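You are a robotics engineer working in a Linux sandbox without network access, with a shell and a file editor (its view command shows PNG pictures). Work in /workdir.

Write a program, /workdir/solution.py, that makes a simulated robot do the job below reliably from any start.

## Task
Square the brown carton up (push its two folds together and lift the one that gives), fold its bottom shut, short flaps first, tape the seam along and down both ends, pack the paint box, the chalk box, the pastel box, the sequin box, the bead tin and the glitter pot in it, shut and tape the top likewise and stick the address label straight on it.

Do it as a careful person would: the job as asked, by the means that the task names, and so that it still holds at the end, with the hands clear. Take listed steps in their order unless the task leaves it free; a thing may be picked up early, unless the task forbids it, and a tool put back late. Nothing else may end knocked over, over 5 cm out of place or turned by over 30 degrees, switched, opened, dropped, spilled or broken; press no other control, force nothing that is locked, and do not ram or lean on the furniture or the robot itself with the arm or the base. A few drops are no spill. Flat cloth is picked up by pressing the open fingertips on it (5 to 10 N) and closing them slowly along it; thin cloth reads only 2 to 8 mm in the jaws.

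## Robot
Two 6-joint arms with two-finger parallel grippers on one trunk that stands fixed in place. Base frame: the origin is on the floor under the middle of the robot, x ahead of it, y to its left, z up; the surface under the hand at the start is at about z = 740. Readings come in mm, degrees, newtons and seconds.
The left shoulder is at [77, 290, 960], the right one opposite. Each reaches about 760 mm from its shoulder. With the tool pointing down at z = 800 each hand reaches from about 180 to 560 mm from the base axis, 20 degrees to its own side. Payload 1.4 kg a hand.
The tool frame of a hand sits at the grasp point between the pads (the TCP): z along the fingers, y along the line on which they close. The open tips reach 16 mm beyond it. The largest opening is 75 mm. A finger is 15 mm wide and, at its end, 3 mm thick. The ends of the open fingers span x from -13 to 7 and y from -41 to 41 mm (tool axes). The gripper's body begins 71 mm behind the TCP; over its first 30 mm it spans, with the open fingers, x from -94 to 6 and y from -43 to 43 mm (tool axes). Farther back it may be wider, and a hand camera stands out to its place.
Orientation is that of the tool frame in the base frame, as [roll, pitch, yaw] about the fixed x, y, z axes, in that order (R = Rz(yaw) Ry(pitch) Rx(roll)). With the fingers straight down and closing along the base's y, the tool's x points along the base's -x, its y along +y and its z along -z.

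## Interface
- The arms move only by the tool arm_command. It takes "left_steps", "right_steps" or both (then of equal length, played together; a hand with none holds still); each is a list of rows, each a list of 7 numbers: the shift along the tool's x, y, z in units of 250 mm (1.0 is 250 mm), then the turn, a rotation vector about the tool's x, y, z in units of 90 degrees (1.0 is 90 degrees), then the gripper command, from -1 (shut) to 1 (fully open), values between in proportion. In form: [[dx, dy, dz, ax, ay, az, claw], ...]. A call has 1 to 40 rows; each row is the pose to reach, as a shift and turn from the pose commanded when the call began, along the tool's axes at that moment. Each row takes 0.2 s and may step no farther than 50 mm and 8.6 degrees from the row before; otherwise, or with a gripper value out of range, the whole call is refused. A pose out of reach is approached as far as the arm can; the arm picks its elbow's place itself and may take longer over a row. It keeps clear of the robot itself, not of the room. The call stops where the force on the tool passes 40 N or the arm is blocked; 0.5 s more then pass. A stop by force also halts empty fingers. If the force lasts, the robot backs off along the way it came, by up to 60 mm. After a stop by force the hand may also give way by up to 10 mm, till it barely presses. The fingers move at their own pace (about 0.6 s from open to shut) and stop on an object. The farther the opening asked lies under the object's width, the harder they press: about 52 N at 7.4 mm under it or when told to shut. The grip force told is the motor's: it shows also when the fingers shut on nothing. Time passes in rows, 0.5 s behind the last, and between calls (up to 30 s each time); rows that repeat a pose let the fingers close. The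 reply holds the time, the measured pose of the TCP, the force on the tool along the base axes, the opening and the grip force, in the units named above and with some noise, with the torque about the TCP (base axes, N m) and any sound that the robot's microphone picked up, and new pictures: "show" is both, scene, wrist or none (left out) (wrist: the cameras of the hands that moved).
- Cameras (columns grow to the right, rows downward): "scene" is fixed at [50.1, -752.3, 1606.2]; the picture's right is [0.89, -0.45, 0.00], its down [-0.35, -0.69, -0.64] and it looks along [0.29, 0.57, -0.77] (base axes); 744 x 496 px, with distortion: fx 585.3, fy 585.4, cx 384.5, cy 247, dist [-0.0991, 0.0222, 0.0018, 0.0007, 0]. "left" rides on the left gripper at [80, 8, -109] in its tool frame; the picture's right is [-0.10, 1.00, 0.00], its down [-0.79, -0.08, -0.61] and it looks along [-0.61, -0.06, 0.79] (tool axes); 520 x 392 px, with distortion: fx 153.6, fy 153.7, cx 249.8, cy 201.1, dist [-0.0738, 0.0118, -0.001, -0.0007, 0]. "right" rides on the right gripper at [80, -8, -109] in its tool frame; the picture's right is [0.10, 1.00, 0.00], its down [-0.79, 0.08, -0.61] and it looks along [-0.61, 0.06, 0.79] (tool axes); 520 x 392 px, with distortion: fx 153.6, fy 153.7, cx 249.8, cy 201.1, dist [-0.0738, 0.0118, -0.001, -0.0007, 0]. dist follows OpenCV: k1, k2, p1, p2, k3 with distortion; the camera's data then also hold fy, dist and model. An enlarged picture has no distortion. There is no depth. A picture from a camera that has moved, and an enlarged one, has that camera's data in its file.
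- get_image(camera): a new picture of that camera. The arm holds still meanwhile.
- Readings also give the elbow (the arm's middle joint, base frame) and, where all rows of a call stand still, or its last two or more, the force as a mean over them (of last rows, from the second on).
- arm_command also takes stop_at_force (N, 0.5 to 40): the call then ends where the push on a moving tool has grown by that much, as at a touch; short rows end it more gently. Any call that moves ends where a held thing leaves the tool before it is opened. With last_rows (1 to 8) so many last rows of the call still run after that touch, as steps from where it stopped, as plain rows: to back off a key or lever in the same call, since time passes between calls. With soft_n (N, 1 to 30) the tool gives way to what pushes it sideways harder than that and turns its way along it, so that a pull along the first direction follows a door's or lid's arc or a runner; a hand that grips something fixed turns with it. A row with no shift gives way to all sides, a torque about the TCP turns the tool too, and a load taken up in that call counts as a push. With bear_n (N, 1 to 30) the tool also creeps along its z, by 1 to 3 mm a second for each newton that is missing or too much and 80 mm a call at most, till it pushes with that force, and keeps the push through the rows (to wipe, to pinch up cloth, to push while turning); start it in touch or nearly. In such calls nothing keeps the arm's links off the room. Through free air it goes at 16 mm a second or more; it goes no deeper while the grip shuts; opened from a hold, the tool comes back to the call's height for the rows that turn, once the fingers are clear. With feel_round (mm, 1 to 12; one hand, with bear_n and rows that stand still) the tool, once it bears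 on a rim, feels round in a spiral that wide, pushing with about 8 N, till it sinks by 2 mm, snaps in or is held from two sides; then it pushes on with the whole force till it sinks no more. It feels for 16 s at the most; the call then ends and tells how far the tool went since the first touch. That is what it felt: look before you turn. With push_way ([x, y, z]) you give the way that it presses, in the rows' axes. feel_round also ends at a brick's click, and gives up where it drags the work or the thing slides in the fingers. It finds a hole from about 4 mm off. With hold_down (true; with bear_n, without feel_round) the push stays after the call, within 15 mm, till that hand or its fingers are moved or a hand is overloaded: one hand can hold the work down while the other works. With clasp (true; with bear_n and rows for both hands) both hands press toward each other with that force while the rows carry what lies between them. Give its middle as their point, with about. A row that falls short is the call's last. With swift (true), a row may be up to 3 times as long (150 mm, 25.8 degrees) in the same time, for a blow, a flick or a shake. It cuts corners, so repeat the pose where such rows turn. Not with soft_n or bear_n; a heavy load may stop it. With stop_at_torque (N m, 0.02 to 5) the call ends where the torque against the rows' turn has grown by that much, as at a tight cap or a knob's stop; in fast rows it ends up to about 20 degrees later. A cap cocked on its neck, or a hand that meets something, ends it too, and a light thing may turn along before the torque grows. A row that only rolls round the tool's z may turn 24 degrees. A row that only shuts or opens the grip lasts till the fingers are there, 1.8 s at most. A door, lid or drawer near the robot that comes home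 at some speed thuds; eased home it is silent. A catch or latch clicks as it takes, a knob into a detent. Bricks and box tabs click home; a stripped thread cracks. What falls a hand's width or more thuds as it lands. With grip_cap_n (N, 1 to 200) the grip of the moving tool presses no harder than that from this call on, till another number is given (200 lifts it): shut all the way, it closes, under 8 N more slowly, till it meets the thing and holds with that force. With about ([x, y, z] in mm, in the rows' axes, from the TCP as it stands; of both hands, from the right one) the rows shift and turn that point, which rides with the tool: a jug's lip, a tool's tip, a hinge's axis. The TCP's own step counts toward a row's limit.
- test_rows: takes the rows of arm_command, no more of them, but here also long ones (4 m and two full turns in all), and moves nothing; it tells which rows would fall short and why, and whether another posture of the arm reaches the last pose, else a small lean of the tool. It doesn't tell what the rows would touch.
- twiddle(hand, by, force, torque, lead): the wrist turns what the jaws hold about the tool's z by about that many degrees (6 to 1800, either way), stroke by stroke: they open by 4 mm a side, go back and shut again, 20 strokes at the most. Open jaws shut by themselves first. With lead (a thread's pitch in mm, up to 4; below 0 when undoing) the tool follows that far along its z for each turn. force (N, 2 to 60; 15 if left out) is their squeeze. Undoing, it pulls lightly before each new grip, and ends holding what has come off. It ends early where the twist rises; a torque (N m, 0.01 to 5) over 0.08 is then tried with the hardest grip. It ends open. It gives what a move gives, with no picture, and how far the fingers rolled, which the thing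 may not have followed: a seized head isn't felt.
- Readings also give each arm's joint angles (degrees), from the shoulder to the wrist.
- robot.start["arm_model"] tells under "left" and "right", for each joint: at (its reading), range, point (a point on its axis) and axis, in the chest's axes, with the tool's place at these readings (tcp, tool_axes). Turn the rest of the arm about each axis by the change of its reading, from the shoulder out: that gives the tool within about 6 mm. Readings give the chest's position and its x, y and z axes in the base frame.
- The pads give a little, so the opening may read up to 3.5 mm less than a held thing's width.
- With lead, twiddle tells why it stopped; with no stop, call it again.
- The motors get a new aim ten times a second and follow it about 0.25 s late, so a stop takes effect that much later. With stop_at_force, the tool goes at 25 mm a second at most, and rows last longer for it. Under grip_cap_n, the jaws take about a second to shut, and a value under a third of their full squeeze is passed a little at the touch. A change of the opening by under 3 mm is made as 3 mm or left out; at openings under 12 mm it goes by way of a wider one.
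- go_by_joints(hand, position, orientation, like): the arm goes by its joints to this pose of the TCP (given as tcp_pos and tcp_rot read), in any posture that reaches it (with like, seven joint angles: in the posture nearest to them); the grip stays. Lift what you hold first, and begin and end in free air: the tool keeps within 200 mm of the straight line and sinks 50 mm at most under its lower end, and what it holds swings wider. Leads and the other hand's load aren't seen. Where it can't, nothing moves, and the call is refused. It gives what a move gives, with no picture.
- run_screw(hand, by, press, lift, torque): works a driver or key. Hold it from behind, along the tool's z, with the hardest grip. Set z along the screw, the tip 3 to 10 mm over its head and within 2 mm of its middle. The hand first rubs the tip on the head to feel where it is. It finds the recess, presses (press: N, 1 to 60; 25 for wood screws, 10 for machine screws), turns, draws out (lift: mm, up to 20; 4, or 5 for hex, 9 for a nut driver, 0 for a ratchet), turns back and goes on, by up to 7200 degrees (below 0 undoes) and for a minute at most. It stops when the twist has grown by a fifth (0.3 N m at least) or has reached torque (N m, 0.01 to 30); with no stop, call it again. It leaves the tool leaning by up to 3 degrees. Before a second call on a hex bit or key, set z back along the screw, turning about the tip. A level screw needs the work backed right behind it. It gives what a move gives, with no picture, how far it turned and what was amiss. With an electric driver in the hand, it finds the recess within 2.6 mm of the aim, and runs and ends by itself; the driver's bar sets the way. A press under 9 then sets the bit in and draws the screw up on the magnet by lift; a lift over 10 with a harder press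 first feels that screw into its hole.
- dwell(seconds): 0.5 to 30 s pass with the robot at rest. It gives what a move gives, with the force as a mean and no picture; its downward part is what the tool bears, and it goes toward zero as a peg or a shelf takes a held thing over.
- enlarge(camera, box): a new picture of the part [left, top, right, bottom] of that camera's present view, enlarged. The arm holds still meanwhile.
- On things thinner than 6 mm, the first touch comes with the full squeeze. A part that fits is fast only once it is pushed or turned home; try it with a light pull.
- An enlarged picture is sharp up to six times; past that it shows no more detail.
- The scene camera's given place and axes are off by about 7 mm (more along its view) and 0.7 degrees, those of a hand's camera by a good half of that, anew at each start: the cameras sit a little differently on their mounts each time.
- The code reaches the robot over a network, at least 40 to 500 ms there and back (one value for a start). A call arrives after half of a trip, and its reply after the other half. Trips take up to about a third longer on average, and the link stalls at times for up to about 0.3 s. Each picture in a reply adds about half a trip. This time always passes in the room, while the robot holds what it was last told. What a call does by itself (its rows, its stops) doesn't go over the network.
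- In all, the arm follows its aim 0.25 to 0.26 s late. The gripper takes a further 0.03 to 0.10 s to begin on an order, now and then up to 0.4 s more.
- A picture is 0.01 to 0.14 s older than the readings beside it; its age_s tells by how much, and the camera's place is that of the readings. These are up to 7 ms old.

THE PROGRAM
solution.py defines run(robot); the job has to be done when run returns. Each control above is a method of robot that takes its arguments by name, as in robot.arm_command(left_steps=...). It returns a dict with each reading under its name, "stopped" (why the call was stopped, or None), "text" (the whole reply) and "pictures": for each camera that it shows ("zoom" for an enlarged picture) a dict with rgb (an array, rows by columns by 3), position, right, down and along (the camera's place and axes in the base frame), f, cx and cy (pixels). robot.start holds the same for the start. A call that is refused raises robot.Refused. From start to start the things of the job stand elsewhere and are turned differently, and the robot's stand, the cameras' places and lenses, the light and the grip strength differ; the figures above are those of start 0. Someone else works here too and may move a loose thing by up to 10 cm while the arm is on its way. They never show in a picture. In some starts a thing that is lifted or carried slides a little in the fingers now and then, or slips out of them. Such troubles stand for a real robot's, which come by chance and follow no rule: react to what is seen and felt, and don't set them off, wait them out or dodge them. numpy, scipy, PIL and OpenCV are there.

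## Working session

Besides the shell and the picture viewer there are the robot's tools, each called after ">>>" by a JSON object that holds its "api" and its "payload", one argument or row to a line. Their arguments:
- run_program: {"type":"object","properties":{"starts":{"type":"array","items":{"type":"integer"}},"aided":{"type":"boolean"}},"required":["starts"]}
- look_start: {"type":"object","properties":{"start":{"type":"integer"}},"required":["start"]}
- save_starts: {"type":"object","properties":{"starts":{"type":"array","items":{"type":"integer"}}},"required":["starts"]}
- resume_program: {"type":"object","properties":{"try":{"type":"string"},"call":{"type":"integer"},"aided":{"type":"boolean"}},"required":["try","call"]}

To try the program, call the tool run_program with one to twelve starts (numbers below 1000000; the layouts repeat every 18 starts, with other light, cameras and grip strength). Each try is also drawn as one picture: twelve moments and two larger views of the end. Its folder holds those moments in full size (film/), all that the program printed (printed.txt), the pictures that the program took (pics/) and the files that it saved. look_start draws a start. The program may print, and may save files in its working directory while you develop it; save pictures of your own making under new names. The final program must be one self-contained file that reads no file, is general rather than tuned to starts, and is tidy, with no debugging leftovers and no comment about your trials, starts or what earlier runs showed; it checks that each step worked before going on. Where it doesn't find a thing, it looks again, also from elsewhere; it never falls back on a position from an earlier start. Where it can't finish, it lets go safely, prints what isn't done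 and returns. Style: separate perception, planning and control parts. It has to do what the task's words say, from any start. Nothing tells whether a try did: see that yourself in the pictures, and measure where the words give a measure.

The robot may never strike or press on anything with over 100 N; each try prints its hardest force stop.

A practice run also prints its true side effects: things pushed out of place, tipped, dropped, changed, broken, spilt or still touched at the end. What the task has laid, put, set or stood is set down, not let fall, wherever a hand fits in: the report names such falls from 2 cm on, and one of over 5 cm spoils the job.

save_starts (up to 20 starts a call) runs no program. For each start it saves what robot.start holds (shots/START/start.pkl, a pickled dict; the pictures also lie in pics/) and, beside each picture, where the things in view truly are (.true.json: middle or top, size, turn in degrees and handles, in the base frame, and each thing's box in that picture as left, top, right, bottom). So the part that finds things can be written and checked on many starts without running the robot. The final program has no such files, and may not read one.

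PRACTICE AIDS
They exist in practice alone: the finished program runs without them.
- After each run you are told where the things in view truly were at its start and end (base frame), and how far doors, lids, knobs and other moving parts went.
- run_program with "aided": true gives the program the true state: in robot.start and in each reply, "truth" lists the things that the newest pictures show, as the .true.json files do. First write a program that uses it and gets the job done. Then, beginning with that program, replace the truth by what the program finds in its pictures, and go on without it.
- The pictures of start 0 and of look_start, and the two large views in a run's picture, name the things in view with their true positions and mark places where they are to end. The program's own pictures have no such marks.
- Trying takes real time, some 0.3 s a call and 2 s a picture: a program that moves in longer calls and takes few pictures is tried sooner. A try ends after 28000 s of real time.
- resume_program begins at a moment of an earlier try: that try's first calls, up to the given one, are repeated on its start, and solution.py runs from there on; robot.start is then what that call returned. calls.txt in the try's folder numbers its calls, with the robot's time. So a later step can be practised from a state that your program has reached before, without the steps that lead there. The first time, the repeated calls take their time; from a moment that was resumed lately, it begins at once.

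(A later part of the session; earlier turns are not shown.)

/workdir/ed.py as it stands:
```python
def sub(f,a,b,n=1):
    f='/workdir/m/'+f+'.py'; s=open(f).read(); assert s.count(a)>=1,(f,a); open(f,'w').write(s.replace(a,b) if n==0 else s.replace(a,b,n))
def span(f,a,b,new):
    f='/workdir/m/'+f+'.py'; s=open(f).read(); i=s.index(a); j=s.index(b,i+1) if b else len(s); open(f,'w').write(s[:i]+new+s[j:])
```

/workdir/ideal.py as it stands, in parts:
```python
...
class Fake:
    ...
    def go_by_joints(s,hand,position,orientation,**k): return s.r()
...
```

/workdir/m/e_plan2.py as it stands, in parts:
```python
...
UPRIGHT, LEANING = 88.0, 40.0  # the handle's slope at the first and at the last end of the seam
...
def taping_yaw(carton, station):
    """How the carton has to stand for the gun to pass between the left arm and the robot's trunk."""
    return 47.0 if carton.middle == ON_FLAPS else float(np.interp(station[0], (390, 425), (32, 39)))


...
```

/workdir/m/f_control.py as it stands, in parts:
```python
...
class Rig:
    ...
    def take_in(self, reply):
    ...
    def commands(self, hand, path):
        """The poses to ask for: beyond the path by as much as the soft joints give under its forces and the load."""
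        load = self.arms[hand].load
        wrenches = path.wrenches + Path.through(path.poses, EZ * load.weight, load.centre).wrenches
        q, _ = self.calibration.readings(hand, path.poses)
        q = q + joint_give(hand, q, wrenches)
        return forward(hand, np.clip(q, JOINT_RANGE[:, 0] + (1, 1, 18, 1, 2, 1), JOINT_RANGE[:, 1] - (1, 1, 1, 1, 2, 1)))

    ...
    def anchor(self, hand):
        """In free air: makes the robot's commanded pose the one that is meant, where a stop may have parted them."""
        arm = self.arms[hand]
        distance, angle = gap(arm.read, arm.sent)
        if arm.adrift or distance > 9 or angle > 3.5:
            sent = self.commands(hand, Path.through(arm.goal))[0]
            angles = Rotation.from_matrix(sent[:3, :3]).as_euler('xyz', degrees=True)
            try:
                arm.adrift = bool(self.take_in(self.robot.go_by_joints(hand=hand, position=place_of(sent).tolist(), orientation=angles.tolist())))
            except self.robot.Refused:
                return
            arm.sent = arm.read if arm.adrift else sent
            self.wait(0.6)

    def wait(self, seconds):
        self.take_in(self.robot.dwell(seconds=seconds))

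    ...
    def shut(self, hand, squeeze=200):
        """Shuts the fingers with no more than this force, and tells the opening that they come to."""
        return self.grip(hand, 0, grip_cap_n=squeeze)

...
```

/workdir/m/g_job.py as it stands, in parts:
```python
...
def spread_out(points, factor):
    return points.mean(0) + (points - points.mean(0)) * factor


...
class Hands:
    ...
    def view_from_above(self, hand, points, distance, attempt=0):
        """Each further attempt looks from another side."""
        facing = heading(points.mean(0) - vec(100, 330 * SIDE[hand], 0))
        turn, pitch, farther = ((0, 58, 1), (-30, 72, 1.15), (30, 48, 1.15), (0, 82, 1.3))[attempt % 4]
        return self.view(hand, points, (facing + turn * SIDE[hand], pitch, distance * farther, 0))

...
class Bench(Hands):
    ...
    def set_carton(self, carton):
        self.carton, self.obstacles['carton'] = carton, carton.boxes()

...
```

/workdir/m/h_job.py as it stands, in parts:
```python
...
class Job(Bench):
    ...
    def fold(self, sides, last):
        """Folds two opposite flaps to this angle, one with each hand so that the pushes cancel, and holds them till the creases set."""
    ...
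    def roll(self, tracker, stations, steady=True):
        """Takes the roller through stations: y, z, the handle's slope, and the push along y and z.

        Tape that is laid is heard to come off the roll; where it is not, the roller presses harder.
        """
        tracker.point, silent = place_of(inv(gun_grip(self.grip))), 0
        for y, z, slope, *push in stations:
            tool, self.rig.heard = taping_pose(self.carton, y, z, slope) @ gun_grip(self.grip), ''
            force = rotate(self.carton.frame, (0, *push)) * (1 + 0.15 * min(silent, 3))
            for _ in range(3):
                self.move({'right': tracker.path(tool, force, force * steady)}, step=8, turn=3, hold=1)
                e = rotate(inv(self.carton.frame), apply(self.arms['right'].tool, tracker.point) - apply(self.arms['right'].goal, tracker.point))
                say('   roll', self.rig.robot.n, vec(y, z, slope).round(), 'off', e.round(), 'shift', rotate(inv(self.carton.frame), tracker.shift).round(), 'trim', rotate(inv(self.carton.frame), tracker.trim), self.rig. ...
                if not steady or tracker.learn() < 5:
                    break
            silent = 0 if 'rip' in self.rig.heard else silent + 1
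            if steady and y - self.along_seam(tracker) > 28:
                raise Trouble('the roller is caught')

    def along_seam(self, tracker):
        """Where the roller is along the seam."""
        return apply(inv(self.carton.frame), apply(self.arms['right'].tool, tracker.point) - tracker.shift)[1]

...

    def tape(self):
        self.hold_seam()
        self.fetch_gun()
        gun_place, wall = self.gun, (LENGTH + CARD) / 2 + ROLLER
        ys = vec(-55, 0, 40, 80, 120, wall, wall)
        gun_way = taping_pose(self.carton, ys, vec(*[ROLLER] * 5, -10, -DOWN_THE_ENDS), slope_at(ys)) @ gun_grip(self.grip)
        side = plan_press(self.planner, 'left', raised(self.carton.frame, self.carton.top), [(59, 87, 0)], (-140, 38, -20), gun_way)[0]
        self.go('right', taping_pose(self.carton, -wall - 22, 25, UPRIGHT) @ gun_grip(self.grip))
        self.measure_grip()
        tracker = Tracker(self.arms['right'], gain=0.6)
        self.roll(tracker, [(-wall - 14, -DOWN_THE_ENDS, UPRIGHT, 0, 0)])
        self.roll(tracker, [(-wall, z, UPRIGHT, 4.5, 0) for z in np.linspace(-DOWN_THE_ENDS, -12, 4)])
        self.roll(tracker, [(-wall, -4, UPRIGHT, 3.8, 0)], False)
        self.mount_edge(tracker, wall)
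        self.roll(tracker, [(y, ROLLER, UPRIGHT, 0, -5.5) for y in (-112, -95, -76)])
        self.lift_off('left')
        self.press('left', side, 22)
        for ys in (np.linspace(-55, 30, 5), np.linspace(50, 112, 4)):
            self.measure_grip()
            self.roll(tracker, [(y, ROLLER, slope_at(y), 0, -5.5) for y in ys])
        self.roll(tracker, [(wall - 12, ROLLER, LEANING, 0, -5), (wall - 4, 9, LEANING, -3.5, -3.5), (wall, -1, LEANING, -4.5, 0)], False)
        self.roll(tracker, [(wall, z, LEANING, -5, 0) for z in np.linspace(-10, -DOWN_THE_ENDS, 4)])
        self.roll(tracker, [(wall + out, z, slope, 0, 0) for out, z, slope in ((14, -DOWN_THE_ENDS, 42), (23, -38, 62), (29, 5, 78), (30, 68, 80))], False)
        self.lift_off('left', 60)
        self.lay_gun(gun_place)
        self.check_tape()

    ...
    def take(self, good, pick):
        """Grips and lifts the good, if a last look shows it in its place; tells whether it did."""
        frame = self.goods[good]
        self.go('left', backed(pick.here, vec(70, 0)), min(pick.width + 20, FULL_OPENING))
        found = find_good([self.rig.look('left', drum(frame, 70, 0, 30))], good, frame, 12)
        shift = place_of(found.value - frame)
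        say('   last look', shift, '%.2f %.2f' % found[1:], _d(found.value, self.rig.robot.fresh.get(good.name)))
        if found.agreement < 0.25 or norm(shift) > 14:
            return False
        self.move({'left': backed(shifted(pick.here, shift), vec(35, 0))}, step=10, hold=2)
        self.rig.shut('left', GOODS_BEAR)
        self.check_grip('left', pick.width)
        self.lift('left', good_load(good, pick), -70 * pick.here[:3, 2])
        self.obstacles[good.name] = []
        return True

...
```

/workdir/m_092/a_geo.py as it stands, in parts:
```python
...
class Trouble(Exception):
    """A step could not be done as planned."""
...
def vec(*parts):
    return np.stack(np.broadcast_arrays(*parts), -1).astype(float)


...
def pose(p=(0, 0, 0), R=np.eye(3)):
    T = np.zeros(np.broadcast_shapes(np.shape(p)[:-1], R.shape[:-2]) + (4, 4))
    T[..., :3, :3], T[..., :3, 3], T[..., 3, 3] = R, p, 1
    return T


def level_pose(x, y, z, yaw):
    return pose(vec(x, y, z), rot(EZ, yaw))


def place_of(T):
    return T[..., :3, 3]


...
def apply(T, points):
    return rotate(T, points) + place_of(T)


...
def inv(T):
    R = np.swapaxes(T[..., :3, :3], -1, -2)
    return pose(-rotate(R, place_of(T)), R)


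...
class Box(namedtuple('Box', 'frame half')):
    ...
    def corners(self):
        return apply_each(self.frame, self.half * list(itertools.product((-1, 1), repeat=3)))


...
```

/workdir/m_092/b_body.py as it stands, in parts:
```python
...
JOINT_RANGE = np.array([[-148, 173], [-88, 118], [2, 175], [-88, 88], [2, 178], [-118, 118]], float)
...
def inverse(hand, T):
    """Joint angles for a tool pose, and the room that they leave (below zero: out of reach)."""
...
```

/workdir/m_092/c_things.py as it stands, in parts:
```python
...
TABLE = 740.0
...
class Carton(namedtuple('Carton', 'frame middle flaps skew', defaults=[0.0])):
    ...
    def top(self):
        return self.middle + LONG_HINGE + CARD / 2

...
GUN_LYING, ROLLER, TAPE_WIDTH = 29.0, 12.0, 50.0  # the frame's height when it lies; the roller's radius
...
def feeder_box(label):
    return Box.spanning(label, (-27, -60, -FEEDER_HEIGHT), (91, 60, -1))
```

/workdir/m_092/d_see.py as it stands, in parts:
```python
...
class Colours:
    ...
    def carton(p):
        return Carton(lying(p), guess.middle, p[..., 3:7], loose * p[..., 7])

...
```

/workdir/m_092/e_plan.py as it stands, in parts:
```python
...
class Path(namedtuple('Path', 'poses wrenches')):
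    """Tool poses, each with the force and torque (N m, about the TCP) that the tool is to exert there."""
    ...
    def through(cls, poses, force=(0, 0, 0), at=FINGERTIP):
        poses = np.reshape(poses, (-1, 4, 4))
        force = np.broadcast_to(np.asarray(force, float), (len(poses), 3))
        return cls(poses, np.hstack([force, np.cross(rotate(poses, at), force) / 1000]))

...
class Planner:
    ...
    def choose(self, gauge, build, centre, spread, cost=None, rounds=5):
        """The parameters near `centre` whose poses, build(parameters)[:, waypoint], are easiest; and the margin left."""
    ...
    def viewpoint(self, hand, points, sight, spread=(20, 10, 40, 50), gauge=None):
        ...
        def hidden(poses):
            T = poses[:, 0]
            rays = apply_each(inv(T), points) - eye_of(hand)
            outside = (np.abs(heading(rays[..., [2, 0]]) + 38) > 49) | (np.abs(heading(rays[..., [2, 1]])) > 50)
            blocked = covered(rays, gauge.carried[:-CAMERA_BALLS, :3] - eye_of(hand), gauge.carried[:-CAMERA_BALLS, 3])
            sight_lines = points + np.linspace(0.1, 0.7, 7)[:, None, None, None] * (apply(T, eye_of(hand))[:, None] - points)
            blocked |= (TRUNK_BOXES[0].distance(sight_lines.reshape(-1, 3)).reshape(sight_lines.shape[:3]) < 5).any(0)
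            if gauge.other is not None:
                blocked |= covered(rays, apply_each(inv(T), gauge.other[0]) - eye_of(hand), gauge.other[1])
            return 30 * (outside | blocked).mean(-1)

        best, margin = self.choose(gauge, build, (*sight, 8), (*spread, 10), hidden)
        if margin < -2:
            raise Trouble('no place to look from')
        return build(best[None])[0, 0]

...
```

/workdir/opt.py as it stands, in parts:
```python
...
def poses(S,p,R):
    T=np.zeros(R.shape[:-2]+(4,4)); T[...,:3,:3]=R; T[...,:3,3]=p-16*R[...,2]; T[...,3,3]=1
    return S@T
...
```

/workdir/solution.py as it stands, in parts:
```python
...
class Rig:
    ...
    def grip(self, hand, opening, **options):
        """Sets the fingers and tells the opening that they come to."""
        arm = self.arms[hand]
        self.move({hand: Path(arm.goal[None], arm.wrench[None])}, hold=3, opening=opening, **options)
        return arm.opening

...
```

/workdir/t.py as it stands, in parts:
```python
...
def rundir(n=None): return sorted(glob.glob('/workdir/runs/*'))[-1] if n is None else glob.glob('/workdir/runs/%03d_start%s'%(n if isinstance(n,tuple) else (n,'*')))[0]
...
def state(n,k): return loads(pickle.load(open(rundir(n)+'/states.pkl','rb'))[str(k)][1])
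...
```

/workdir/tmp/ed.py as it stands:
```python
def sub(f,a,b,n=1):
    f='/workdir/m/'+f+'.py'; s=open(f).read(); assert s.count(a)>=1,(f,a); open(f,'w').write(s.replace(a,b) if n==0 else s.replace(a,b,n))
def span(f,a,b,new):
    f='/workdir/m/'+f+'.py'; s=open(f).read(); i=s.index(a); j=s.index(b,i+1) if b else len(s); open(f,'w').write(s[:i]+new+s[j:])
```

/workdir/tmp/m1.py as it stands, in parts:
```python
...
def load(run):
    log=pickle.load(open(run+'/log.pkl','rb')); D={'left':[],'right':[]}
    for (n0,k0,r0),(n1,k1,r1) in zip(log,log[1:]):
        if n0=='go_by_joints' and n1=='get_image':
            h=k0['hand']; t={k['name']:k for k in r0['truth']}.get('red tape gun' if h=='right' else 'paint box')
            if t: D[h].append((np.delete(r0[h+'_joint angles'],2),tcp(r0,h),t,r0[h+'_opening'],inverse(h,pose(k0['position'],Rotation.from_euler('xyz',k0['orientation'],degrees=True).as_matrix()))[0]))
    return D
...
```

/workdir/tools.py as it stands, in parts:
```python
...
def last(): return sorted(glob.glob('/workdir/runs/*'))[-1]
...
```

```bash
cd /workdir; ls runs/092_start88/ | grep -v "^v[0-9]" ; ./S 92 88 | cut -c1-200 | tail -32
```

```text
calls.txt
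dev.txt
film
film.png
log.pkl
pics
printed.txt
snap0387.png
snap0931.png
solution.py
states.pkl
#### runs/092_start88
==0 0; ==1 40; ==2 60; ==3 131; ==4 146; 
  ! 159 arm_command right hand out of reach, approached as far as the arm can: row 1 (row 1: the arm cant take that pose from this posture; short by 0
  TROUBLE 159 Trouble(the fingers missed the flap) 4 [fold_short_flaps:2407, turn_to:2341, pinch_flap:2353]
  ! 164 arm_command right hand out of reach, approached as far as the arm can: row 6 (row 6: joint 4 at its end (1 is at the shoulder); short by 10.0 
==5 230; ==6 276; ==7 388; ==8 416; ==9 434; ==10 452; 
  ! 463 arm_command stopped in row 6 (left hand): the held thing left the tool; the commanded pose is now the measured one
  TROUBLE 463 Trouble(a move was stopped: stopped in row 6 (left hand): the held thing left the tool; the commanded pose is now the measured one) 8 [<
==11 489; ==12 507; ==13 525; ==14 561; ==15 592; ==16 641; 
  TROUBLE 708 Trouble(the roller is caught) 3 [tape:2584, roll:2549]
  TROUBLE 787 Trouble(the roller is caught) 3 [tape:2584, roll:2549]
  ! 824 arm_command stopped in row 11 (right hand): the held thing left the tool; the commanded pose is now the measured one
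  TROUBLE 824 Trouble(a move was stopped: stopped in row 11 (right hand): the held thing left the tool; the commanded pose is now the measured one) 7 
==17 932; 
  ! 939 arm_command stopped in row 7 (right hand): the held thing left the tool; the commanded pose is now the measured one
  TROUBLE 939 Trouble(a move was stopped: stopped in row 7 (right hand): the held thing left the tool; the commanded pose is now the measured one) 6 [
==18 962; 
  ! 973 arm_command stopped in row 17 (right hand): the arm was blocked; the commanded pose is now the measured one
  TROUBLE 973 Trouble(a move was stopped: stopped in row 17 (right hand): the arm was blocked; the commanded pose is now the measured one) 10 [stick_l
  ! 975 arm_command right hand out of reach, approached as far as the arm can: row 5 (row 5: joint 4 at its end (1 is at the shoulder); short by 4.0 m
== end call 1048 views 193; 
```

```bash
cd /workdir; grep -v "fit" runs/092_start88/dev.txt | sed 's/ F \[.*o / o/' > tmp/88.txt; awk '/^== 16/{f=1} /^== 17/{f=0} f' tmp/88.txt | grep "roll\|grip\|TROUBLE\|SEE carton\|SEE [0-9]* carton\|tape" | cut -c1-150 | head -50; awk '/^== 18/{f=1} f' tmp/88.txt | head -24 | cut -c1-250
```

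```text
== 16 tape the top  call 641 t 1666 real 2490
  SEE 647 carton [422.3 -52.4  36.2] [91. 70. 88. 63.] sk 0 | T90 mid [422.5 -45.5 792. ] yaw 37.7 bt:53 ft:53 lb:90 lt:89 lw:88 rt:90
  SEE 659 carton [418.6 -53.7  37.6] [90. 91. 90. 90.] sk 0 | T90 bb:90 bt:90 ft:90 lt:90 lw:88 rt:90
   grip [-192.   -2.    3.  180.] [-195.1    6.3    1.5  180. ]
   grip [-195.1    6.3    1.5  180. ] [-196.1    7.     4.6  180. ]
   roll 672 [-148.  -48.   88.] off [-4.  4. -2.] shift [0. 0. 0.] trim [0. 0. 0.] 
   roll 673 [-148.  -48.   88.] off [-3.  3. -2.] shift [0. 0. 0.] trim [ 0.3 -0.1 -0.1] 
   roll 674 [-134.  -48.   88.] off [-3.  4. -4.] shift [0. 0. 0.] trim [ 0.5  0.  -0.1] heard: rip
   roll 675 [-134.  -48.   88.] off [-1.  1. -2.] shift [0. 4. 0.] trim [0.5 0.  0.2] heard: rip
   roll 676 [-134.  -36.   88.] off [-1.  0. -3.] shift [0. 4. 0.] trim [0.4 0.  0.4] heard: rip
   roll 677 [-134.  -24.   88.] off [ 0. -0. -3.] shift [0. 5. 0.] trim [ 0.2 -0.   0.8] heard: rip
   roll 678 [-134.  -12.   88.] off [ 0. -0. -1.] shift [0. 5. 0.] trim [-0.1 -0.   1.3] 
   roll 679 [-134.   -4.   88.] off [3. 5. 3.] shift [0. 4. 0.] trim [-0.2  0.   1.4] 
   roll 680 [-118.   10.   88.] off [-5. 27. -4.] shift [0. 4. 0.] trim [-0.2  1.   1.4] heard: rip
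   roll 681 [-112.   12.   88.] off [-4. 22. -9.] shift [0. 4. 0.] trim [-0.2  2.   0. ] heard: rip
   roll 682 [-112.   12.   88.] off [-3. 20. -2.] shift [ 0.  4. -7.] trim [-0.3  1.   0. ] heard: rip
   roll 683 [-112.   12.   88.] off [-3. 15. -0.] shift [ 0.  4. -8.] trim [-0.6  0.1  0. ] heard: rip
   roll 684 [-95.  12.  88.] off [-2. -0. -0.] shift [ 0.  4. -8.] trim [-0.6 -0.5  0. ] 
   roll 685 [-76.  12.  88.] off [  1. -13.   0.] shift [ 0.  4. -8.] trim [-0.3 -0.5  0. ] 
   roll 686 [-76.  12.  88.] off [  1. -10.  -0.] shift [ 0.  4. -8.] trim [-0.2  0.1  0. ] 
   roll 687 [-76.  12.  88.] off [ 0. -5.  0.] shift [ 0.  4. -8.] trim [-0.1  0.6  0. ] 
   grip [-196.1    7.     4.6  180. ] [-195.8    6.     4.8  180. ]
   roll 693 [-55.  12.  82.] off [1. 5. 1.] shift [ 0.  4. -8.] trim [-0.1  0.8  0. ] heard: rip
   roll 694 [-34.  12.  76.] off [2. 2. 0.] shift [ 0.  4. -8.] trim [-0.3  0.6  0. ] heard: rip
   roll 695 [-12.  12.  70.] off [-1.  1.  1.] shift [ 0.  4. -7.] trim [-0.6  0.5  0. ] heard: rip
   roll 696 [ 9. 12. 64.] off [-1.  0.  1.] shift [ 0.  4. -7.] trim [-0.4  0.4  0. ] heard: rip
   roll 697 [30. 12. 58.] off [-2. -2.  0.] shift [ 0.  4. -6.] trim [-0.2  0.3  0. ] heard: rip
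   grip [-195.8    6.     4.8  180. ] [-195.     4.7    5.9  180. ]
   roll 699 [50. 12. 53.] off [-0.  0.  1.] shift [ 0.  4. -5.] trim [-0.1  0.4  0. ] heard: rip
   roll 700 [71. 12. 47.] off [-2. -3.  1.] shift [ 0.  4. -4.] trim [-0.   0.4  0. ] heard: rip
   roll 701 [91. 12. 41.] off [-1. -1.  0.] shift [ 0.  4. -4.] trim [0.  0.5 0. ] heard: rip
   roll 702 [112.  12.  40.] off [-0. -0.  0.] shift [ 0.  4. -4.] trim [0.  0.5 0. ] heard: rip
   roll 703 [122.  12.  40.] off [-0.  0. -0.] shift [ 0.  4. -3.] trim [0.  0.6 0. ] 
   roll 704 [130.   9.  40.] off [-13. -28.   4.] shift [ 0.  4. -3.] trim [ 0.   0.6 -0.4] 
   roll 705 [134.  -1.  40.] off [-31. -58.  14.] shift [ 0.  4. -3.] trim [ 0.   0.3 -0.8] heard: snap
   roll 706 [134. -10.  40.] off [-28. -56.  22.] shift [ 0.  4. -3.] trim [ 0.  -0.  -0.8] 
   roll 707 [134. -10.  40.] off [ -7. -40.  20.] shift [  0. -18.  -1.] trim [ 4.5  0.  -3.8] 
   roll 708 [134. -10.  40.] off [ -6. -39.  19.] shift [  0. -18.  -1.] trim [ 5.  -0.  -4.9] 
  TROUBLE 708 Trouble('the roller is caught') 3 ['attempt:2167', 'tape:2584', 'roll:2549']
  SEE 726 carton [420.  -51.4  36.3] [90. 94. 90. 93.] sk 0 | T90 mid [422. -45. 792.] yaw 38.0 bt:90 ft:90 lb:90 lt:90 lw:88 rt:90
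  SEE 738 carton [418.5 -54.5  37.9] [90. 91. 90. 89.] sk 0 | T90 bt:90 ft:90 lb:90 lt:90 lw:88 rt:90
   grip [-192.   -2.    3.  180.] [-192.6    7.4    1.3  180. ]
   grip [-192.6    7.4    1.3  180. ] [-194.2    5.6    2.9  180. ]
   roll 751 [-148.  -48.   88.] off [-4.  5. -2.] shift [0. 0. 0.] trim [0. 0. 0.] 
   roll 752 [-148.  -48.   88.] off [-3.  3. -1.] shift [0. 0. 0.] trim [ 0.3 -0.1 -0.1] 
   roll 753 [-134.  -48.   88.] off [-4.  5. -5.] shift [0. 0. 0.] trim [ 0.6 -0.  -0.3] heard: rip
   roll 754 [-134.  -48.   88.] off [-3.  1. -4.] shift [-0.  4.  0.] trim [0.8 0.  0. ] heard: rip
   roll 755 [-134.  -36.   88.] off [-1.  0. -3.] shift [-0.  5.  0.] trim [ 0.8 -0.   0.3] heard: rip
   roll 756 [-134.  -24.   88.] off [ 0.  0. -2.] shift [-0.  5.  0.] trim [0.7 0.  0.6] heard: rip
   roll 757 [-134.  -12.   88.] off [ 1. -0. -1.] shift [0. 5. 0.] trim [0.4 0.  1. ] 
== 18 stick the label on  call 962 t 2385 real 4092
  mv 963 r [ 674. -378.  910.] err [ -6.  -0. -13.] 2d o0.0
  mv 967 r [ 647. -412.  900.] err [-16.   2. -33.] 5d o0.0
  SEE 968 label [ 782.9 -413.3  -16.3] err [52.9 -8.3 -1.3]
  mv 971 l [ 305.   56. 1065.] err [-0. -0. -0.] 1d o0.0
  ! 973 arm_command stopped in row 17 (right hand): the arm was blocked; the commanded pose is now the measured one
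  mv 973 r [ 330. -132. 1069.] err [0. 0. 0.] 0d o0.0
  TROUBLE 973 Trouble('a move was stopped: stopped in row 17 (right hand): the arm was blocked; the commanded pose is now the measured one') 10 ['attempt:2167', 'stick_label:2669', 'g:2786', 'see_carton:2056', 'see:2028', 'view_from_above:1956', 'vie
  mv 974 l [ 306.   57. 1135.] err [ 0. -0.  0.] 0d o0.0
  ! 975 arm_command right hand out of reach, approached as far as the arm can: row 5 (row 5: joint 4 at its end (1 is at the shoulder); short by 4.0 mm and 0.0 degrees)
  mv 975 r [ 319. -140. 1110.] err [0. 0. 0.] 0d o0.0
  mv 976 l [ 306.   57. 1135.] err [ 0. -0.  0.] 0d o0.0
  mv 977 r [ 321. -139. 1112.] err [2. 0. 2.] 0d o0.0
  mv 980 r [ 713. -448.  912.] err [-1.  2.  0.] 0d o0.0
  mv 982 r [ 693. -447.  886.] err [-0.  3. -1.] 0d o0.0
  SEE 983 label [ 736.5 -417.4  -16.3] err [  6.5 -12.4  -1.3]
  mv 986 l [ 306.   56. 1065.] err [-0. -0. -0.] 1d o0.0
  mv 988 r [ 328. -128. 1069.] err [3. 2. 0.] 1d o0.0
  SEE 989 carton [421.7 -53.   36.6] [88. 94. 90. 96.] sk -0 | T90 mid [422.5 -45.5 792. ] yaw 37.7 bt:90 ft:90 lt:90 lw:88 rt:90
  mv 990 l [320.  84. 882.] err [ 1. -1.  1.] 0d o0.0
  mv 991 r [ 522. -190.  873.] err [-2.  1. -8.] 2d o0.0
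  mv 992 l [333.  66. 821.] err [-1.  1.  1.] 0d o0.0
  mv 992 r [ 511. -173.  822.] err [ 2. -2.  2.] 1d o0.0
  mv 993 l [351.  48. 824.] err [2. 3. 4.] 1d o0.0
```

View /workdir/runs/092_start88/snap0931.png

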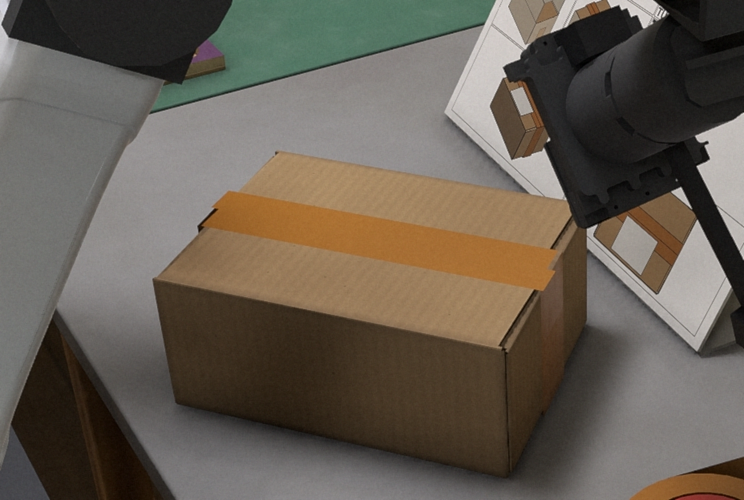

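```bash
cd /workdir; cat > tmp/r1.py <<'E'
import glob,re,numpy as np
rows=[]
for d in sorted(glob.glob('runs/08[67]_*')+glob.glob('runs/09[12]_*')):
    L=[l for l in open(d+'/dev.txt') if ' roll ' in l]
    f=lambda s:[float(x) for x in re.findall(r'-?\d+\.?\d*',s)]
    R=[f(l.split('trim')[0]) for l in L]
    for i,r in enumerate(R):
        if r[1]==130 and i+2<len(R):
            k=next((m for m in range(i+2,len(R)) if R[m][2]<-30),i+2)
            rows.append((d[-2:],R[i-1][5],R[i-1][6],r[5],r[6],R[i+1][5],R[i+1][6],R[i+2][5],R[i+2][6],R[k][8]-r[8],r[8]))
rows.sort(key=lambda r:r[3])
for r in rows[:14]+rows[14::5]: print(r[0],' | 122: %3d %3d | 130: %3d %3d | 134,-1: %3d %3d | -10: %3d %3d | wall moved %3d (shift %d)'%r[1:])
print(len(rows))
E
./py - < tmp/r1.py; sed -n 239,258p m/e_plan2.py
```

```text
35  | 122:  -4   1 | 130: -38   5 | 134,-1: -61  17 | -10: -61  26 | wall moved -18 (shift 0)
32  | 122: -26  -8 | 130: -35  -5 | 134,-1: -42   5 | -10: -48  13 | wall moved -18 (shift 0)
88  | 122:  -1   0 | 130: -34   3 | 134,-1: -57  14 | -10: -57  22 | wall moved  -5 (shift 5)
33  | 122: -24  -5 | 130: -32  -3 | 134,-1: -40   5 | -10: -46  11 | wall moved -18 (shift 0)
88  | 122:   0   0 | 130: -28   4 | 134,-1: -58  14 | -10: -56  22 | wall moved  -4 (shift 4)
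60  | 122:   9 -29 | 130:  -5 -27 | 134,-1: -11  -5 | -10: -11  -3 | wall moved -12 (shift 5)
83  | 122:  13 -22 | 130:  -4 -24 | 134,-1: -10  -4 | -10: -10  -2 | wall moved -11 (shift 4)
22  | 122:  13 -25 | 130:  -3 -29 | 134,-1:  -8 -11 | -10:  -8  -5 | wall moved  -8 (shift 2)
25  | 122:  14 -25 | 130:  -3 -31 | 134,-1:  -9  -9 | -10:  -9  -7 | wall moved  -9 (shift -1)
33  | 122:  10 -26 | 130:  -3 -27 | 134,-1: -10  -6 | -10: -10  -2 | wall moved -10 (shift 5)
39  | 122:  11 -27 | 130:  -3 -28 | 134,-1:  -8  -5 | -10:  -9   0 | wall moved  -9 (shift 3)
48  | 122:  12 -30 | 130:  -3 -28 | 134,-1:  -9  -6 | -10:  -9   0 | wall moved -10 (shift 5)
51  | 122:  12 -29 | 130:  -3 -28 | 134,-1:  -9  -9 | -10:  -9  -3 | wall moved -10 (shift 5)
60  | 122:  10 -21 | 130:  -3 -24 | 134,-1:  -9  -8 | -10:  -8  -3 | wall moved  -9 (shift 6)
80  | 122:  14 -27 | 130:  -3 -30 | 134,-1: -10 -10 | -10:  -9  -7 | wall moved -10 (shift 3)
25  | 122:  14 -27 | 130:  -2 -31 | 134,-1:  -9 -10 | -10:  -9  -5 | wall moved  -9 (shift 0)
40  | 122:  11 -23 | 130:  -2 -30 | 134,-1:  -8  -7 | -10:  -8  -1 | wall moved  -8 (shift 3)
53  | 122:  13 -18 | 130:  -2 -26 | 134,-1:  -8  -7 | -10:  -8  -4 | wall moved  -9 (shift 2)
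64  | 122:  14 -22 | 130:  -2 -26 | 134,-1:  -7  -9 | -10:  -7  -4 | wall moved  -8 (shift 2)
85  | 122:  12 -14 | 130:  -2 -22 | 134,-1:  -8  -5 | -10:  -7  -3 | wall moved  -8 (shift 2)
20  | 122:  12 -25 | 130:  -1 -29 | 134,-1:  -7  -8 | -10:  -7  -4 | wall moved  -8 (shift 4)
53  | 122:  14 -19 | 130:  -1 -23 | 134,-1:  -7  -5 | -10:  -7   0 | wall moved  -7 (shift 3)
72  | 122:  15 -20 | 130:  -1 -24 | 134,-1:  -7  -7 | -10:  -7  -4 | wall moved  -7 (shift 3)
88  | 122:  15 -25 | 130:  -1 -29 | 134,-1:  -7  -9 | -10:  -7  -4 | wall moved  -7 (shift 2)
23  | 122:  14 -26 | 130:   0 -30 | 134,-1:  -7 -10 | -10:  -7  -6 | wall moved  -7 (shift 2)
41  | 122:  15 -15 | 130:   0 -27 | 134,-1:  -6 -12 | -10:  -6  -8 | wall moved  -6 (shift 5)
58  | 122:  14 -15 | 130:   0 -21 | 134,-1:  -6  -6 | -10:  -5  -2 | wall moved  -6 (shift 2)
79  | 122:  13 -22 | 130:   0 -25 | 134,-1:  -6 -10 | -10:  -6  -7 | wall moved  -6 (shift 4)
41  | 122:  15 -14 | 130:   1 -26 | 134,-1:  -6  -9 | -10:  -6  -2 | wall moved  -6 (shift 4)
87
def gun_load(grip):
    local = inv(gun_grip(grip))
    return Load(np.column_stack([apply_each(local, GUN_BALLS[:, :3]), GUN_BALLS[:, 3]]), apply(local, GUN_CENTRE), GUN_WEIGHT, 22.0)


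def taping_pose(carton, y, z, slope):
    """The gun's frame with its roller across the seam at y, z from the middle of the carton's top."""
    x = -vec(0, cos(slope), sin(slope))
    return carton.frame @ pose(vec(0, y, carton.top + np.asarray(z, float)), aim(np.broadcast_to(-EX, x.shape), x))


def slope_at(y):
    return np.interp(y, (-76, 95), (UPRIGHT, LEANING))


def taping_yaw(carton, station):
    """How the carton has to stand for the gun to pass between the left arm and the robot's trunk."""
    return 47.0 if carton.middle == ON_FLAPS else float(np.interp(station[0], (390, 425), (32, 39)))
```

```bash
cd /workdir; cat > tmp/r2.py <<'E'
from t import *
L=pickle.load(open(rundir((92,88))+'/log.pkl','rb'))
for n,name,kw,r in L:
    if 158<=n<=166 or 961<=n<=982:
        if 'right_tcp_pos' not in r or name=='enlarge': print(n,name); continue
        T=pose(r['right_tcp_pos'],Rotation.from_euler('xyz',r['right_tcp_rot'],degrees=True).as_matrix())
        print(n,name[:6],[k[0] for k in kw if 'steps' in k],np.round(r['right_tcp_pos']),np.round(r['right_joint angles']),inverse('right',T)[0].round(),np.round(r['right_wrist_force']),np.round(kw['position']) if 'position' in kw else '')
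print(JOINT_RANGE.T)
import collections
c=collections.Counter()
for d in sorted(glob.glob('runs/09[12]_*')+glob.glob('runs/087_*')):
    L=pickle.load(open(d+'/log.pkl','rb')); c[d[-2:]]=[n for n,name,kw,r in L if name=='go_by_joints']
print({k:v for k,v in c.items() if v})
E
./py - < tmp/r2.py; grep -n "^def inverse" -A32 m/b_body.py
```

```text
158 arm_co ['r'] [ 503. -115. 1018.] [  7.  40.   0.  55.  73.  26. -70.] [  7.  40.  56.  72.  26. -69.] [-10.   1.  -3.] 
159 arm_co ['r'] [ 494. -116. 1005.] [  7.  40.   0.  58.  74.  26. -70.] [  7.  40.  58.  74.  26. -69.] [-2. -1.  1.] 
160 arm_co ['l'] [ 494. -116. 1005.] [  7.  40.   0.  58.  74.  26. -70.] [  7.  40.  57.  74.  26. -70.] [-3.  0.  1.] 
161 arm_co ['l'] [ 494. -116. 1005.] [  7.  40.   0.  58.  74.  26. -70.] [  7.  40.  57.  74.  26. -69.] [-1.  0.  0.] 
162 arm_co ['l'] [ 494. -116. 1005.] [  7.  40.   0.  57.  74.  26. -70.] [  7.  40.  58.  74.  26. -69.] [-0. -0.  2.] 
163 arm_co ['l'] [ 494. -116. 1005.] [  7.  40.   0.  57.  74.  26. -70.] [  7.  40.  58.  74.  26. -69.] [-1.  0.  0.] 
164 arm_co ['r'] [ 496. -116. 1048.] [  6.  46.   0.  39.  88.  23. -70.] [  6.  46.  39.  88.  23. -69.] [ 4. -2.  2.] 
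165 arm_co ['l'] [ 496. -116. 1047.] [  6.  46.   0.  40.  88.  23. -70.] [  6.  45.  40.  88.  23. -69.] [ 3. -1.  2.] 
166 arm_co ['r'] [ 497. -116. 1047.] [  6.  45.   0.  40.  87.  24. -69.] [  6.  45.  41.  87.  23. -69.] [1. 0. 0.] 
961 arm_co ['r'] [ 428. -405.  957.] [-25.  16.   0.  93.  54.  79.  36.] [-25.  16.  93.  54.  79.  36.] [ 0.  1. -1.] 
962 enlarge
963 arm_co ['r'] [ 670. -372.  908.] [ -4.  67.   0.  23.  54.  96. -11.] [ -4.  66.  24.  53.  96. -11.] [ 1. -1. -0.] 
964 go_by_ [] [ 664. -370.  876.] [ -4.  71.   0.  21.  56.  96. -11.] [ -4.  70.  21.  56.  96. -11.] [ 6. -1.  0.] [ 677. -371.  919.]
965 dwell [] [ 672. -371.  902.] [ -4.  68.   0.  21.  54.  96. -11.] [ -4.  68.  21.  55.  96. -11.] [ 7. -1. -0.] 
966 enlarge
967 arm_co ['r'] [ 647. -405.  902.] [  -5.   66.    0.   24.   70.   93. -100.] [  -5.   67.   24.   70.   93. -100.] [-6.  1. -1.] 
968 enlarge
969 go_by_ [] [ 648. -405.  905.] [  -5.   66.    0.   24.   70.   93. -100.] [  -5.   66.   24.   70.   93. -100.] [-7.  0. -2.] [ 290.  102. 1063.]
970 dwell [] [ 648. -405.  905.] [  -5.   66.    0.   24.   70.   93. -100.] [  -5.   66.   24.   70.   93. -100.] [-8.  0. -1.] 
971 arm_co ['l'] [ 648. -405.  905.] [  -5.   66.    0.   24.   70.   93. -100.] [  -5.   66.   24.   70.   93. -100.] [-6.  2. -1.] 
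972 enlarge
973 arm_co ['r'] [ 329. -142. 1073.] [ 27.   0.   0.  84.  73.  81. -12.] [ 27.   0.  84.  73.  81. -12.] [-4. -3. -5.] 
974 arm_co ['l'] [ 328. -142. 1070.] [ 27.   1.   0.  84.  74.  81. -12.] [ 27.   1.  83.  74.  81. -12.] [-4. -2. -4.] 
975 arm_co ['r'] [ 318. -149. 1116.] [ 27.   4.   0.  68.  87.  81. -12.] [ 27.   4.  68.  87.  81. -12.] [-4. -2. -6.] 
976 arm_co ['l'] [ 318. -150. 1114.] [ 27.   4.   0.  68.  87.  81. -12.] [ 27.   4.  68.  87.  81. -12.] [-2. -1. -5.] 
977 arm_co ['r'] [ 320. -149. 1118.] [ 27.   5.   0.  67.  87.  81. -12.] [ 27.   5.  67.  87.  81. -12.] [-1.  0. -1.] 
978 go_by_ [] [ 320. -148. 1117.] [ 27.   4.   0.  67.  87.  81. -12.] [ 27.   4.  67.  87.  81. -12.] [1. 0. 0.] [ 319. -149. 1116.]
979 dwell [] [ 320. -148. 1117.] [ 27.   4.   0.  67.  87.  81. -12.] [ 27.   4.  67.  87.  81. -12.] [ 1. -0.  1.] 
980 arm_co ['r'] [ 710. -437.  907.] [-16.  68.   0.  29.  37.  84.  42.] [-16.  67.  29.  37.  84.  42.] [ 6. -1.  2.] 
981 enlarge
982 arm_co ['r'] [ 693. -441.  886.] [-23.  65.   0.  46.  30.  63.  91.] [-23.  65.  46.  30.  63.  91.] [-10.   6.   0.] 
[[-148.  -88.    2.  -88.    2. -118.]
 [ 173.  118.  175.   88.  178.  118.]]
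{'36': [3, 23, 258, 308, 389, 404, 419], '37': [3, 23, 67, 124, 302, 349, 646, 693, 720], '39': [3, 23, 69, 266, 314, 626, 676, 703], '40': [3, 23, 225, 247, 252, 277, 325, 392, 495, 669, 674, 719, 724, 748, 773], '41': [3, 23, 229, 245, 294, 590, 639, 642, 676, 725, 728, 762, 810, 813, 848, 865], '44': [3, 23, 67, 272, 321, 388, 624, 674, 701], '46': [3, 23], '48': [3, 23, 69, 271, 318, 622, 670, 701], '50': [3, 23, 247, 263, 310, 447, 469, 491, 608, 656, 683], '51': [3, 23, 67, 260, 310, 621, 670, 697], '52': [3, 27, 56, 66, 260, 276, 332, 657, 708, 739, 749, 755, 772, 777], '53': [3, 23, 72, 84, 291, 340, 654, 704, 707, 741, 788, 815], '54': [3, 23, 287, 335], '56': [3, 23, 228, 234, 258, 274, 323, 602, 651, 678], '58': [3, 23, 229, 245, 294, 353, 608, 654, 681], '60': [3, 23, 67, 268, 319, 596, 645, 672], '61': [3, 23, 69, 268, 318], '62': [3, 23], '63': [3, 23, 246, 262, 311, 601, 650, 677], '64': [3, 23, 266, 282, 335, 599, 651, 678], '65': [3, 23, 67, 280, 315, 318, 353, 390, 393, 427, 463, 466, 501, 539, 542, 576, 613, 616, 650], '67': [3, 23, 67, 91, 95, 296, 343, 690, 737, 764], '68': [3, 23, 245, 261, 309], '70': [3, 12, 25, 54, 286, 302, 353, 468, 472], '72': [3, 23, 273, 321, 333, 653, 702], '75': [3, 23, 256, 272, 320, 379, 609, 657, 684], '79': [3, 23, 73, 273, 322, 334, 627, 676, 703], '80': [3, 23, 71, 286, 336, 632, 680, 707], '83': [3, 23, 71, 249, 298, 598, 651, 678], '85': [3, 23, 71, 275, 321, 799], '86': [3, 23, 249, 265, 315, 396, 413, 474, 634, 682, 709], '87': [3, 23, 71, 268, 319, 399, 403, 620, 668, 695], '88': [3, 12, 25, 155, 169, 303, 319, 370, 468, 472, 669, 714, 748, 793, 829, 835, 860, 914, 944, 954, 964, 969, 978, 984, 1002, 1006]}
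45:def inverse(hand, T):
46-    """Joint angles for a tool pose, and the room that they leave (below zero: out of reach)."""
47-    s, fore = SIDE[hand], norm(FOREARM)
48-    R = T[..., :3, :3] @ TOOL_AXES.T
49-    wrist = place_of(T) - R @ HAND - shoulder(hand)
50-    azimuth = heading(wrist)
51-    R = rot(EZ, -azimuth) @ R
52-    pitch = np.arctan2(-R[..., 2, 0], R[..., 0, 0])
53-    x, z = norm(wrist[..., :2]) - 20 - WRIST * np.cos(pitch), wrist[..., 2] + WRIST * np.sin(pitch)
54-    stretch = (x * x + z * z - UPPER_ARM ** 2 - fore ** 2) / (2 * UPPER_ARM * fore)
55-    bend = np.arccos(np.clip(stretch, -1, 1))
56-    upper = np.degrees(np.arctan2(x, z) - np.arctan2(fore * np.sin(bend), UPPER_ARM + fore * np.cos(bend)))
57-    elbow = np.degrees(bend) + heading(FOREARM[::2])
58-    q = vec(-s * azimuth, upper, elbow, wrap(np.degrees(pitch) - upper - elbow + 90),
59-            90 + s * np.degrees(np.arcsin(np.clip(R[..., 1, 0], -1, 1))), -s * heading(R[..., 1, 1:] * (1, -1)))
60-    return q, np.minimum(joint_room(q), 60 * (1 - stretch))
61-
62-
63-def jacobian(hand, q, point=None, link=6):
64-    """Row j: how a point on a link (the TCP, if left out) moves and turns, in m and radians, for a radian of joint j."""
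65-    frames = link_frames(hand, q)
66-    point = apply(frames[link], np.zeros(3) if point is None else point)
67-    axes = np.stack([rotate(frame, axis) * (j <= link) for j, (frame, axis) in enumerate(zip(frames, joint_axes(hand)))], -2)
68-    levers = np.stack([point - place_of(frame) for frame in frames[:6]], -2) / 1000
69-    return np.concatenate([np.cross(axes, levers), axes], -1)
70-
71-
72-def gravity_torques(hand, q):
73-    return sum(-9.81 * mass * jacobian(hand, q, centre, link)[..., 2] for link, centre, mass in LINK_MASSES)
74-
75-
76-def joint_give(hand, q, wrenches):
77-    """Degrees by which the soft joints give while the tool exerts these forces and torques."""
```

```bash
cd /workdir; ./py - <<'E'
from ed import *
span('h_job',"            if steady and y - self.along_seam(tracker) > 28:","    def tape(self):",'''            if steady and y - self.roller_place(tracker)[0] > 28:
                raise Trouble('the roller is caught')

    def roller_place(self, tracker):
        """How far the roller is along the seam, and how high over the top."""
        _, y, z = apply(inv(self.carton.frame), apply(self.arms['right'].tool, tracker.point) - tracker.shift)
        return y, z - self.carton.top

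    def mount_edge(self, tracker, wall):
        """Raises the roller till it has got from the wall onto the top; pressed down any sooner, it would shove the carton."""
        for z in (10, 15, 21, 27):
            self.roll(tracker, [(-wall + 16, z, UPRIGHT, 1.2, -1.2)], False)
            if self.roller_place(tracker)[0] > -wall + 15:
                return
        raise Trouble('the roller does not get onto the top')

    def pass_edge(self, tracker, wall):
        """Rolls on till the roller has sunk over the far edge; pulled toward the wall any sooner, it would run back along the top."""
        for aim_at in wall + vec(-12, -6, 0, 7, 14):
            self.roll(tracker, [(aim_at, ROLLER, LEANING, 0, -5)], False)
            y, z = self.roller_place(tracker)
            if y > wall - 14 and z < 5:
                return
        raise Trouble('the roller does not get over the edge')

''')
sub('h_job','''        self.roll(tracker, [(wall - 12, ROLLER, LEANING, 0, -5), (wall - 4, 9, LEANING, -3.5, -3.5), (wall, -1, LEANING, -4.5, 0)], False)
''','''        self.pass_edge(tracker, wall)
        self.roll(tracker, [(wall - 4, 9, LEANING, -3.5, -3.5), (wall, -1, LEANING, -4.5, 0)], False)
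''')
sub('e_plan','''            return 30 * (outside | blocked).mean(-1)

        best, margin = self.choose(gauge, build, (*sight, 8), (*spread, 10), hidden)''','''            return 30 * (outside | blocked).mean(-1)

        def stretched(poses):
            return 0.7 * np.maximum(36 - inverse(hand, poses[:, 0])[0][:, 2], 0)

        best, margin = self.choose(gauge, build, (*sight, 8), (*spread, 10), lambda poses: hidden(poses) + stretched(poses))''')
span('f_control','''        if arm.adrift or distance > 9 or angle > 3.5:''','''    def wait(self''','''        if not arm.adrift and distance < 9 and angle < 3.5:
            return
        for goal, sent in ((arm.goal, self.commands(hand, Path.through(arm.goal))[0]), (arm.tool, arm.read)):
            angles = Rotation.from_matrix(sent[:3, :3]).as_euler('xyz', degrees=True)
            try:
                reply = self.robot.go_by_joints(hand=hand, position=place_of(sent).tolist(), orientation=angles.tolist())
            except self.robot.Refused:
                continue
            arm.goal, arm.adrift = goal, bool(self.take_in(reply))
            arm.sent = arm.read if arm.adrift else sent
            return self.wait(0.6)

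''')
E
grep -h "REFUSED" runs/09[12]_*/dev.txt runs/087*/dev.txt | cut -c1-150 | sort | uniq -c | sort -rn | head; cat > tmp/r3.py <<'E'
from t import *
import collections
c=collections.Counter()
for d in sorted(glob.glob('runs/09[12]_*')):
    L=pickle.load(open(d+'/log.pkl','rb')); last=None
    for n,name,kw,r in L:
        if name=='enlarge' and last is not None and kw['camera']!='scene':
            e=last[kw['camera']+'_joint angles'][3]
            if e<36: c[(d[-2:])]+=1; print(d[-2:],n,kw['camera'][0],'%.0f'%e,end='; ')
        elif 'right_joint angles' in r: last=r
E
./py - < tmp/r3.py; cat exp/soft.py
```

```text
63 456 l 30; 64 479 l 33; 67 397 l 25; 70 52 r 29; 79 378 l 28; 79 489 l 27; 80 14 r 34; 80 496 l 28; 85 375 l 22; 86 476 l 34; 88 966 r 21; 88 968 r 24; 88 981 r 29; _ct=Job.check_tape; _pack=Job.pack
def ct(self):
    _ct(self); snap(self, place_of(raised(self.carton.frame, self.carton.top)), 330)
Job.check_tape=ct
def experiment(job): job.attempt('take the hands clear', job.stand_back)
```

```bash
cd /workdir; cat > exp/cap.py <<'E'
def experiment(job):
    R=job.rig.robot
    for f in (lambda:job.rig.shut('left',35), lambda:job.rig.grip('left',65), lambda:job.rig.shut('left',35), lambda:job.rig.grip('left',65), lambda:job.rig.shut('left'), lambda:job.rig.shut('right')):
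        o=f(); r=R.log[-1][3]; print(o,r['t'],r['left_grasp_force'],r['right_grasp_force'],r['stopped'])
E
U=0 ./mk exp/cap.py; python3 -m pyflakes solution.py 2>/dev/null | head
```

```text
09:45:05
```

>>> {"api": "run_program", "payload": {
  "starts": [80],
  "aided": true
}}

```text
start 80: the program ran to its end; ended at 14 s after 6 calls; force stops 0; side effects: none; picture: runs/093_start80/film.png
truly, at the start (base frame, mm): paint box middle [500.0, 355.0, 754.0], turned 68.0 degrees; brown carton inside top [440.0, 50.0, 828.0], turned -79.0 degrees; chalk box middle [375.0, 247.0, 751.0], turned 169.0 degrees; pastel box middle [397.0, 373.0, 750.0], turned -131.0 degrees; sequin box middle [677.0, 294.0, 752.0], turned -21.0 degrees; bead tin middle [630.0, 412.0, 752.0], turned -94.0 degrees; glitter pot middle [584.0, 270.0, 756.0], turned 101.0 degrees; address label middle [723.0, -356.0, 815.0], turned -96.0 degrees; brown carton back bottom flap middle [423.0, -127.0, 752.0], turned to 0.0 degrees (shut 90.0, open 0.0); brown carton front bottom flap middle [391.0, 40.0, 742.0], turned to 0.0 degrees (shut 90.0, open 0.0); brown carton left bottom flap middle [388.0, 75.0, 749.0], turned to 0.0 degrees (shut 90.0, open 0.0); brown carton right bottom flap middle [434.0, -160.0, 745.0], turned to -0.0 degrees (shut 90.0, open 0.0); brown carton back wall middle [515.0, -109.0, 752.0], turned to 178.0 degrees (shut 90.0, open 0.0); brown carton left wall middle [477.0, 92.0, 749.0], turned to 2.0 degrees (shut 90.0, open 0.0); brown carton right wall middle [522.0, -144.0, 745.0], turned to 2.0 degrees (shut 90.0, open 0.0); brown carton left top flap middle [565.0, 109.0, 749.0], turned to 0.0 degrees (shut 90.0, open 0.0)
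truly, at the end (base frame, mm): paint box middle [500.0, 355.0, 754.0], turned 68.0 degrees; brown carton inside top [440.0, 50.0, 828.0], turned -79.0 degrees; chalk box middle [375.0, 247.0, 751.0], turned 169.0 degrees; pastel box middle [397.0, 373.0, 750.0], turned -131.0 degrees; sequin box middle [677.0, 294.0, 752.0], turned -21.0 degrees; bead tin middle [630.0, 412.0, 752.0], turned -94.0 degrees; glitter pot middle [584.0, 270.0, 756.0], turned 101.0 degrees; address label middle [723.0, -356.0, 815.0], turned -96.0 degrees; brown carton back bottom flap middle [423.0, -127.0, 752.0], turned to 0.0 degrees (shut 90.0, open 0.0); brown carton front bottom flap middle [391.0, 40.0, 742.0], turned to 0.0 degrees (shut 90.0, open 0.0); brown carton left bottom flap middle [388.0, 75.0, 749.0], turned to 0.0 degrees (shut 90.0, open 0.0); brown carton right bottom flap middle [434.0, -160.0, 745.0], turned to -0.0 degrees (shut 90.0, open 0.0); brown carton back wall middle [515.0, -109.0, 752.0], turned to 178.0 degrees (shut 90.0, open 0.0); brown carton left wall middle [477.0, 92.0, 749.0], turned to 2.0 degrees (shut 90.0, open 0.0); brown carton right wall middle [522.0, -144.0, 745.0], turned to 2.0 degrees (shut 90.0, open 0.0); brown carton left top flap middle [565.0, 109.0, 749.0], turned to 0.0 degrees (shut 90.0, open 0.0)
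truly, parts that move: brown carton back bottom flap turns from 90 (shut) to 0 (open) degrees: 0 at the start, 0 to 0 on the way, 0 at the end; brown carton front bottom flap turns from 90 (shut) to 0 (open) degrees: 0 at the start, 0 to 0 on the way, 0 at the end; brown carton left bottom flap turns from 90 (shut) to 0 (open) degrees: 0 at the start, 0 to 0 on the way, 0 at the end; brown carton right bottom flap turns from 90 (shut) to 0 (open) degrees: -0 at the start, -0 to -0 on the way, -0 at the end; brown carton back wall turns from 90 (shut) to 0 (open) degrees: 178 at the start, 178 to 178 on the way, 178 at the end; brown carton left wall turns from 90 (shut) to 0 (open) degrees: 2 at the start, 2 to 2 on the way, 2 at the end; brown carton right wall turns from 90 (shut) to 0 (open) degrees: 2 at the start, 2 to 2 on the way, 2 at the end; brown carton left top flap turns from 90 (shut) to 0 (open) degrees: 0 at the start, 0 to 0 on the way, 0 at the end
0.0 3.6 9.0 0.0 None
64.8 5.4 0.1 0.0 None
0.0 8.6 24.1 0.0 None
65.4 10.4 0.0 0.1 None
0.0 12.2 34.2 0.0 None
0.0 14.0 35.1 38.3 None
```

```bash
cd /workdir; ./py - <<'E'
from ed import *
sub('h_job','''        self.rig.shut('left', GOODS_BEAR)
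''','''        self.rig.shut('left', GOODS_BEAR)
        self.rig.wait(0.5)
''')
E
cat > tmp/f1.py <<'E'
from t import *
# offline check of the changed fold and view planning
for s,k,sides,last,fl in ((72,4,(0,2),149,None),(72,14,(0,2),149,(51,0,0,0)),(72,15,(3,1),90,None)):
    j=state((92,s),k+1 if k==4 else k)[0]
    if k==4: j=state((92,s),4)[0]
    if fl: j.set_carton(j.carton._replace(flaps=np.array(fl,float)))
    if k==15: j.set_carton(j.carton._replace(frame=level_pose(*j.station,TABLE,taping_yaw(j.carton,j.station))))
    j.go=lambda *a,**k:None; j.move=lambda *a,**k:None; j.follow=lambda t,*a,**k:len(list(t['left'])); j.rig.wait=lambda s:None
    j.fold(sides,last); print(j.carton.flaps)
j=state((92,88),18)[0]
pts=spread_out(feeder_box(j.label).corners(),1.8); j.go=lambda h,p,**k:print(inverse(h,p)[0].round()); j.rig.look=lambda *a:None
for a in range(4): j.view_from_above('right',pts,270,a)
E
./py - < tmp/f1.py && ./mk exp/soft.py
```

```text
[89.4  0.  89.4  0. ]
[89.4  0.  89.4  0. ]
[88.9 54.  90.1 54. ]
[-20.  52.  63.  27.  78.  88.]
[ -3.  41.  63.  41.  93. -82.]
[-10.  41.  70.  30.  96.  82.]
[-20.  46.  60.  40.  79. 102.]
09:47:09
```

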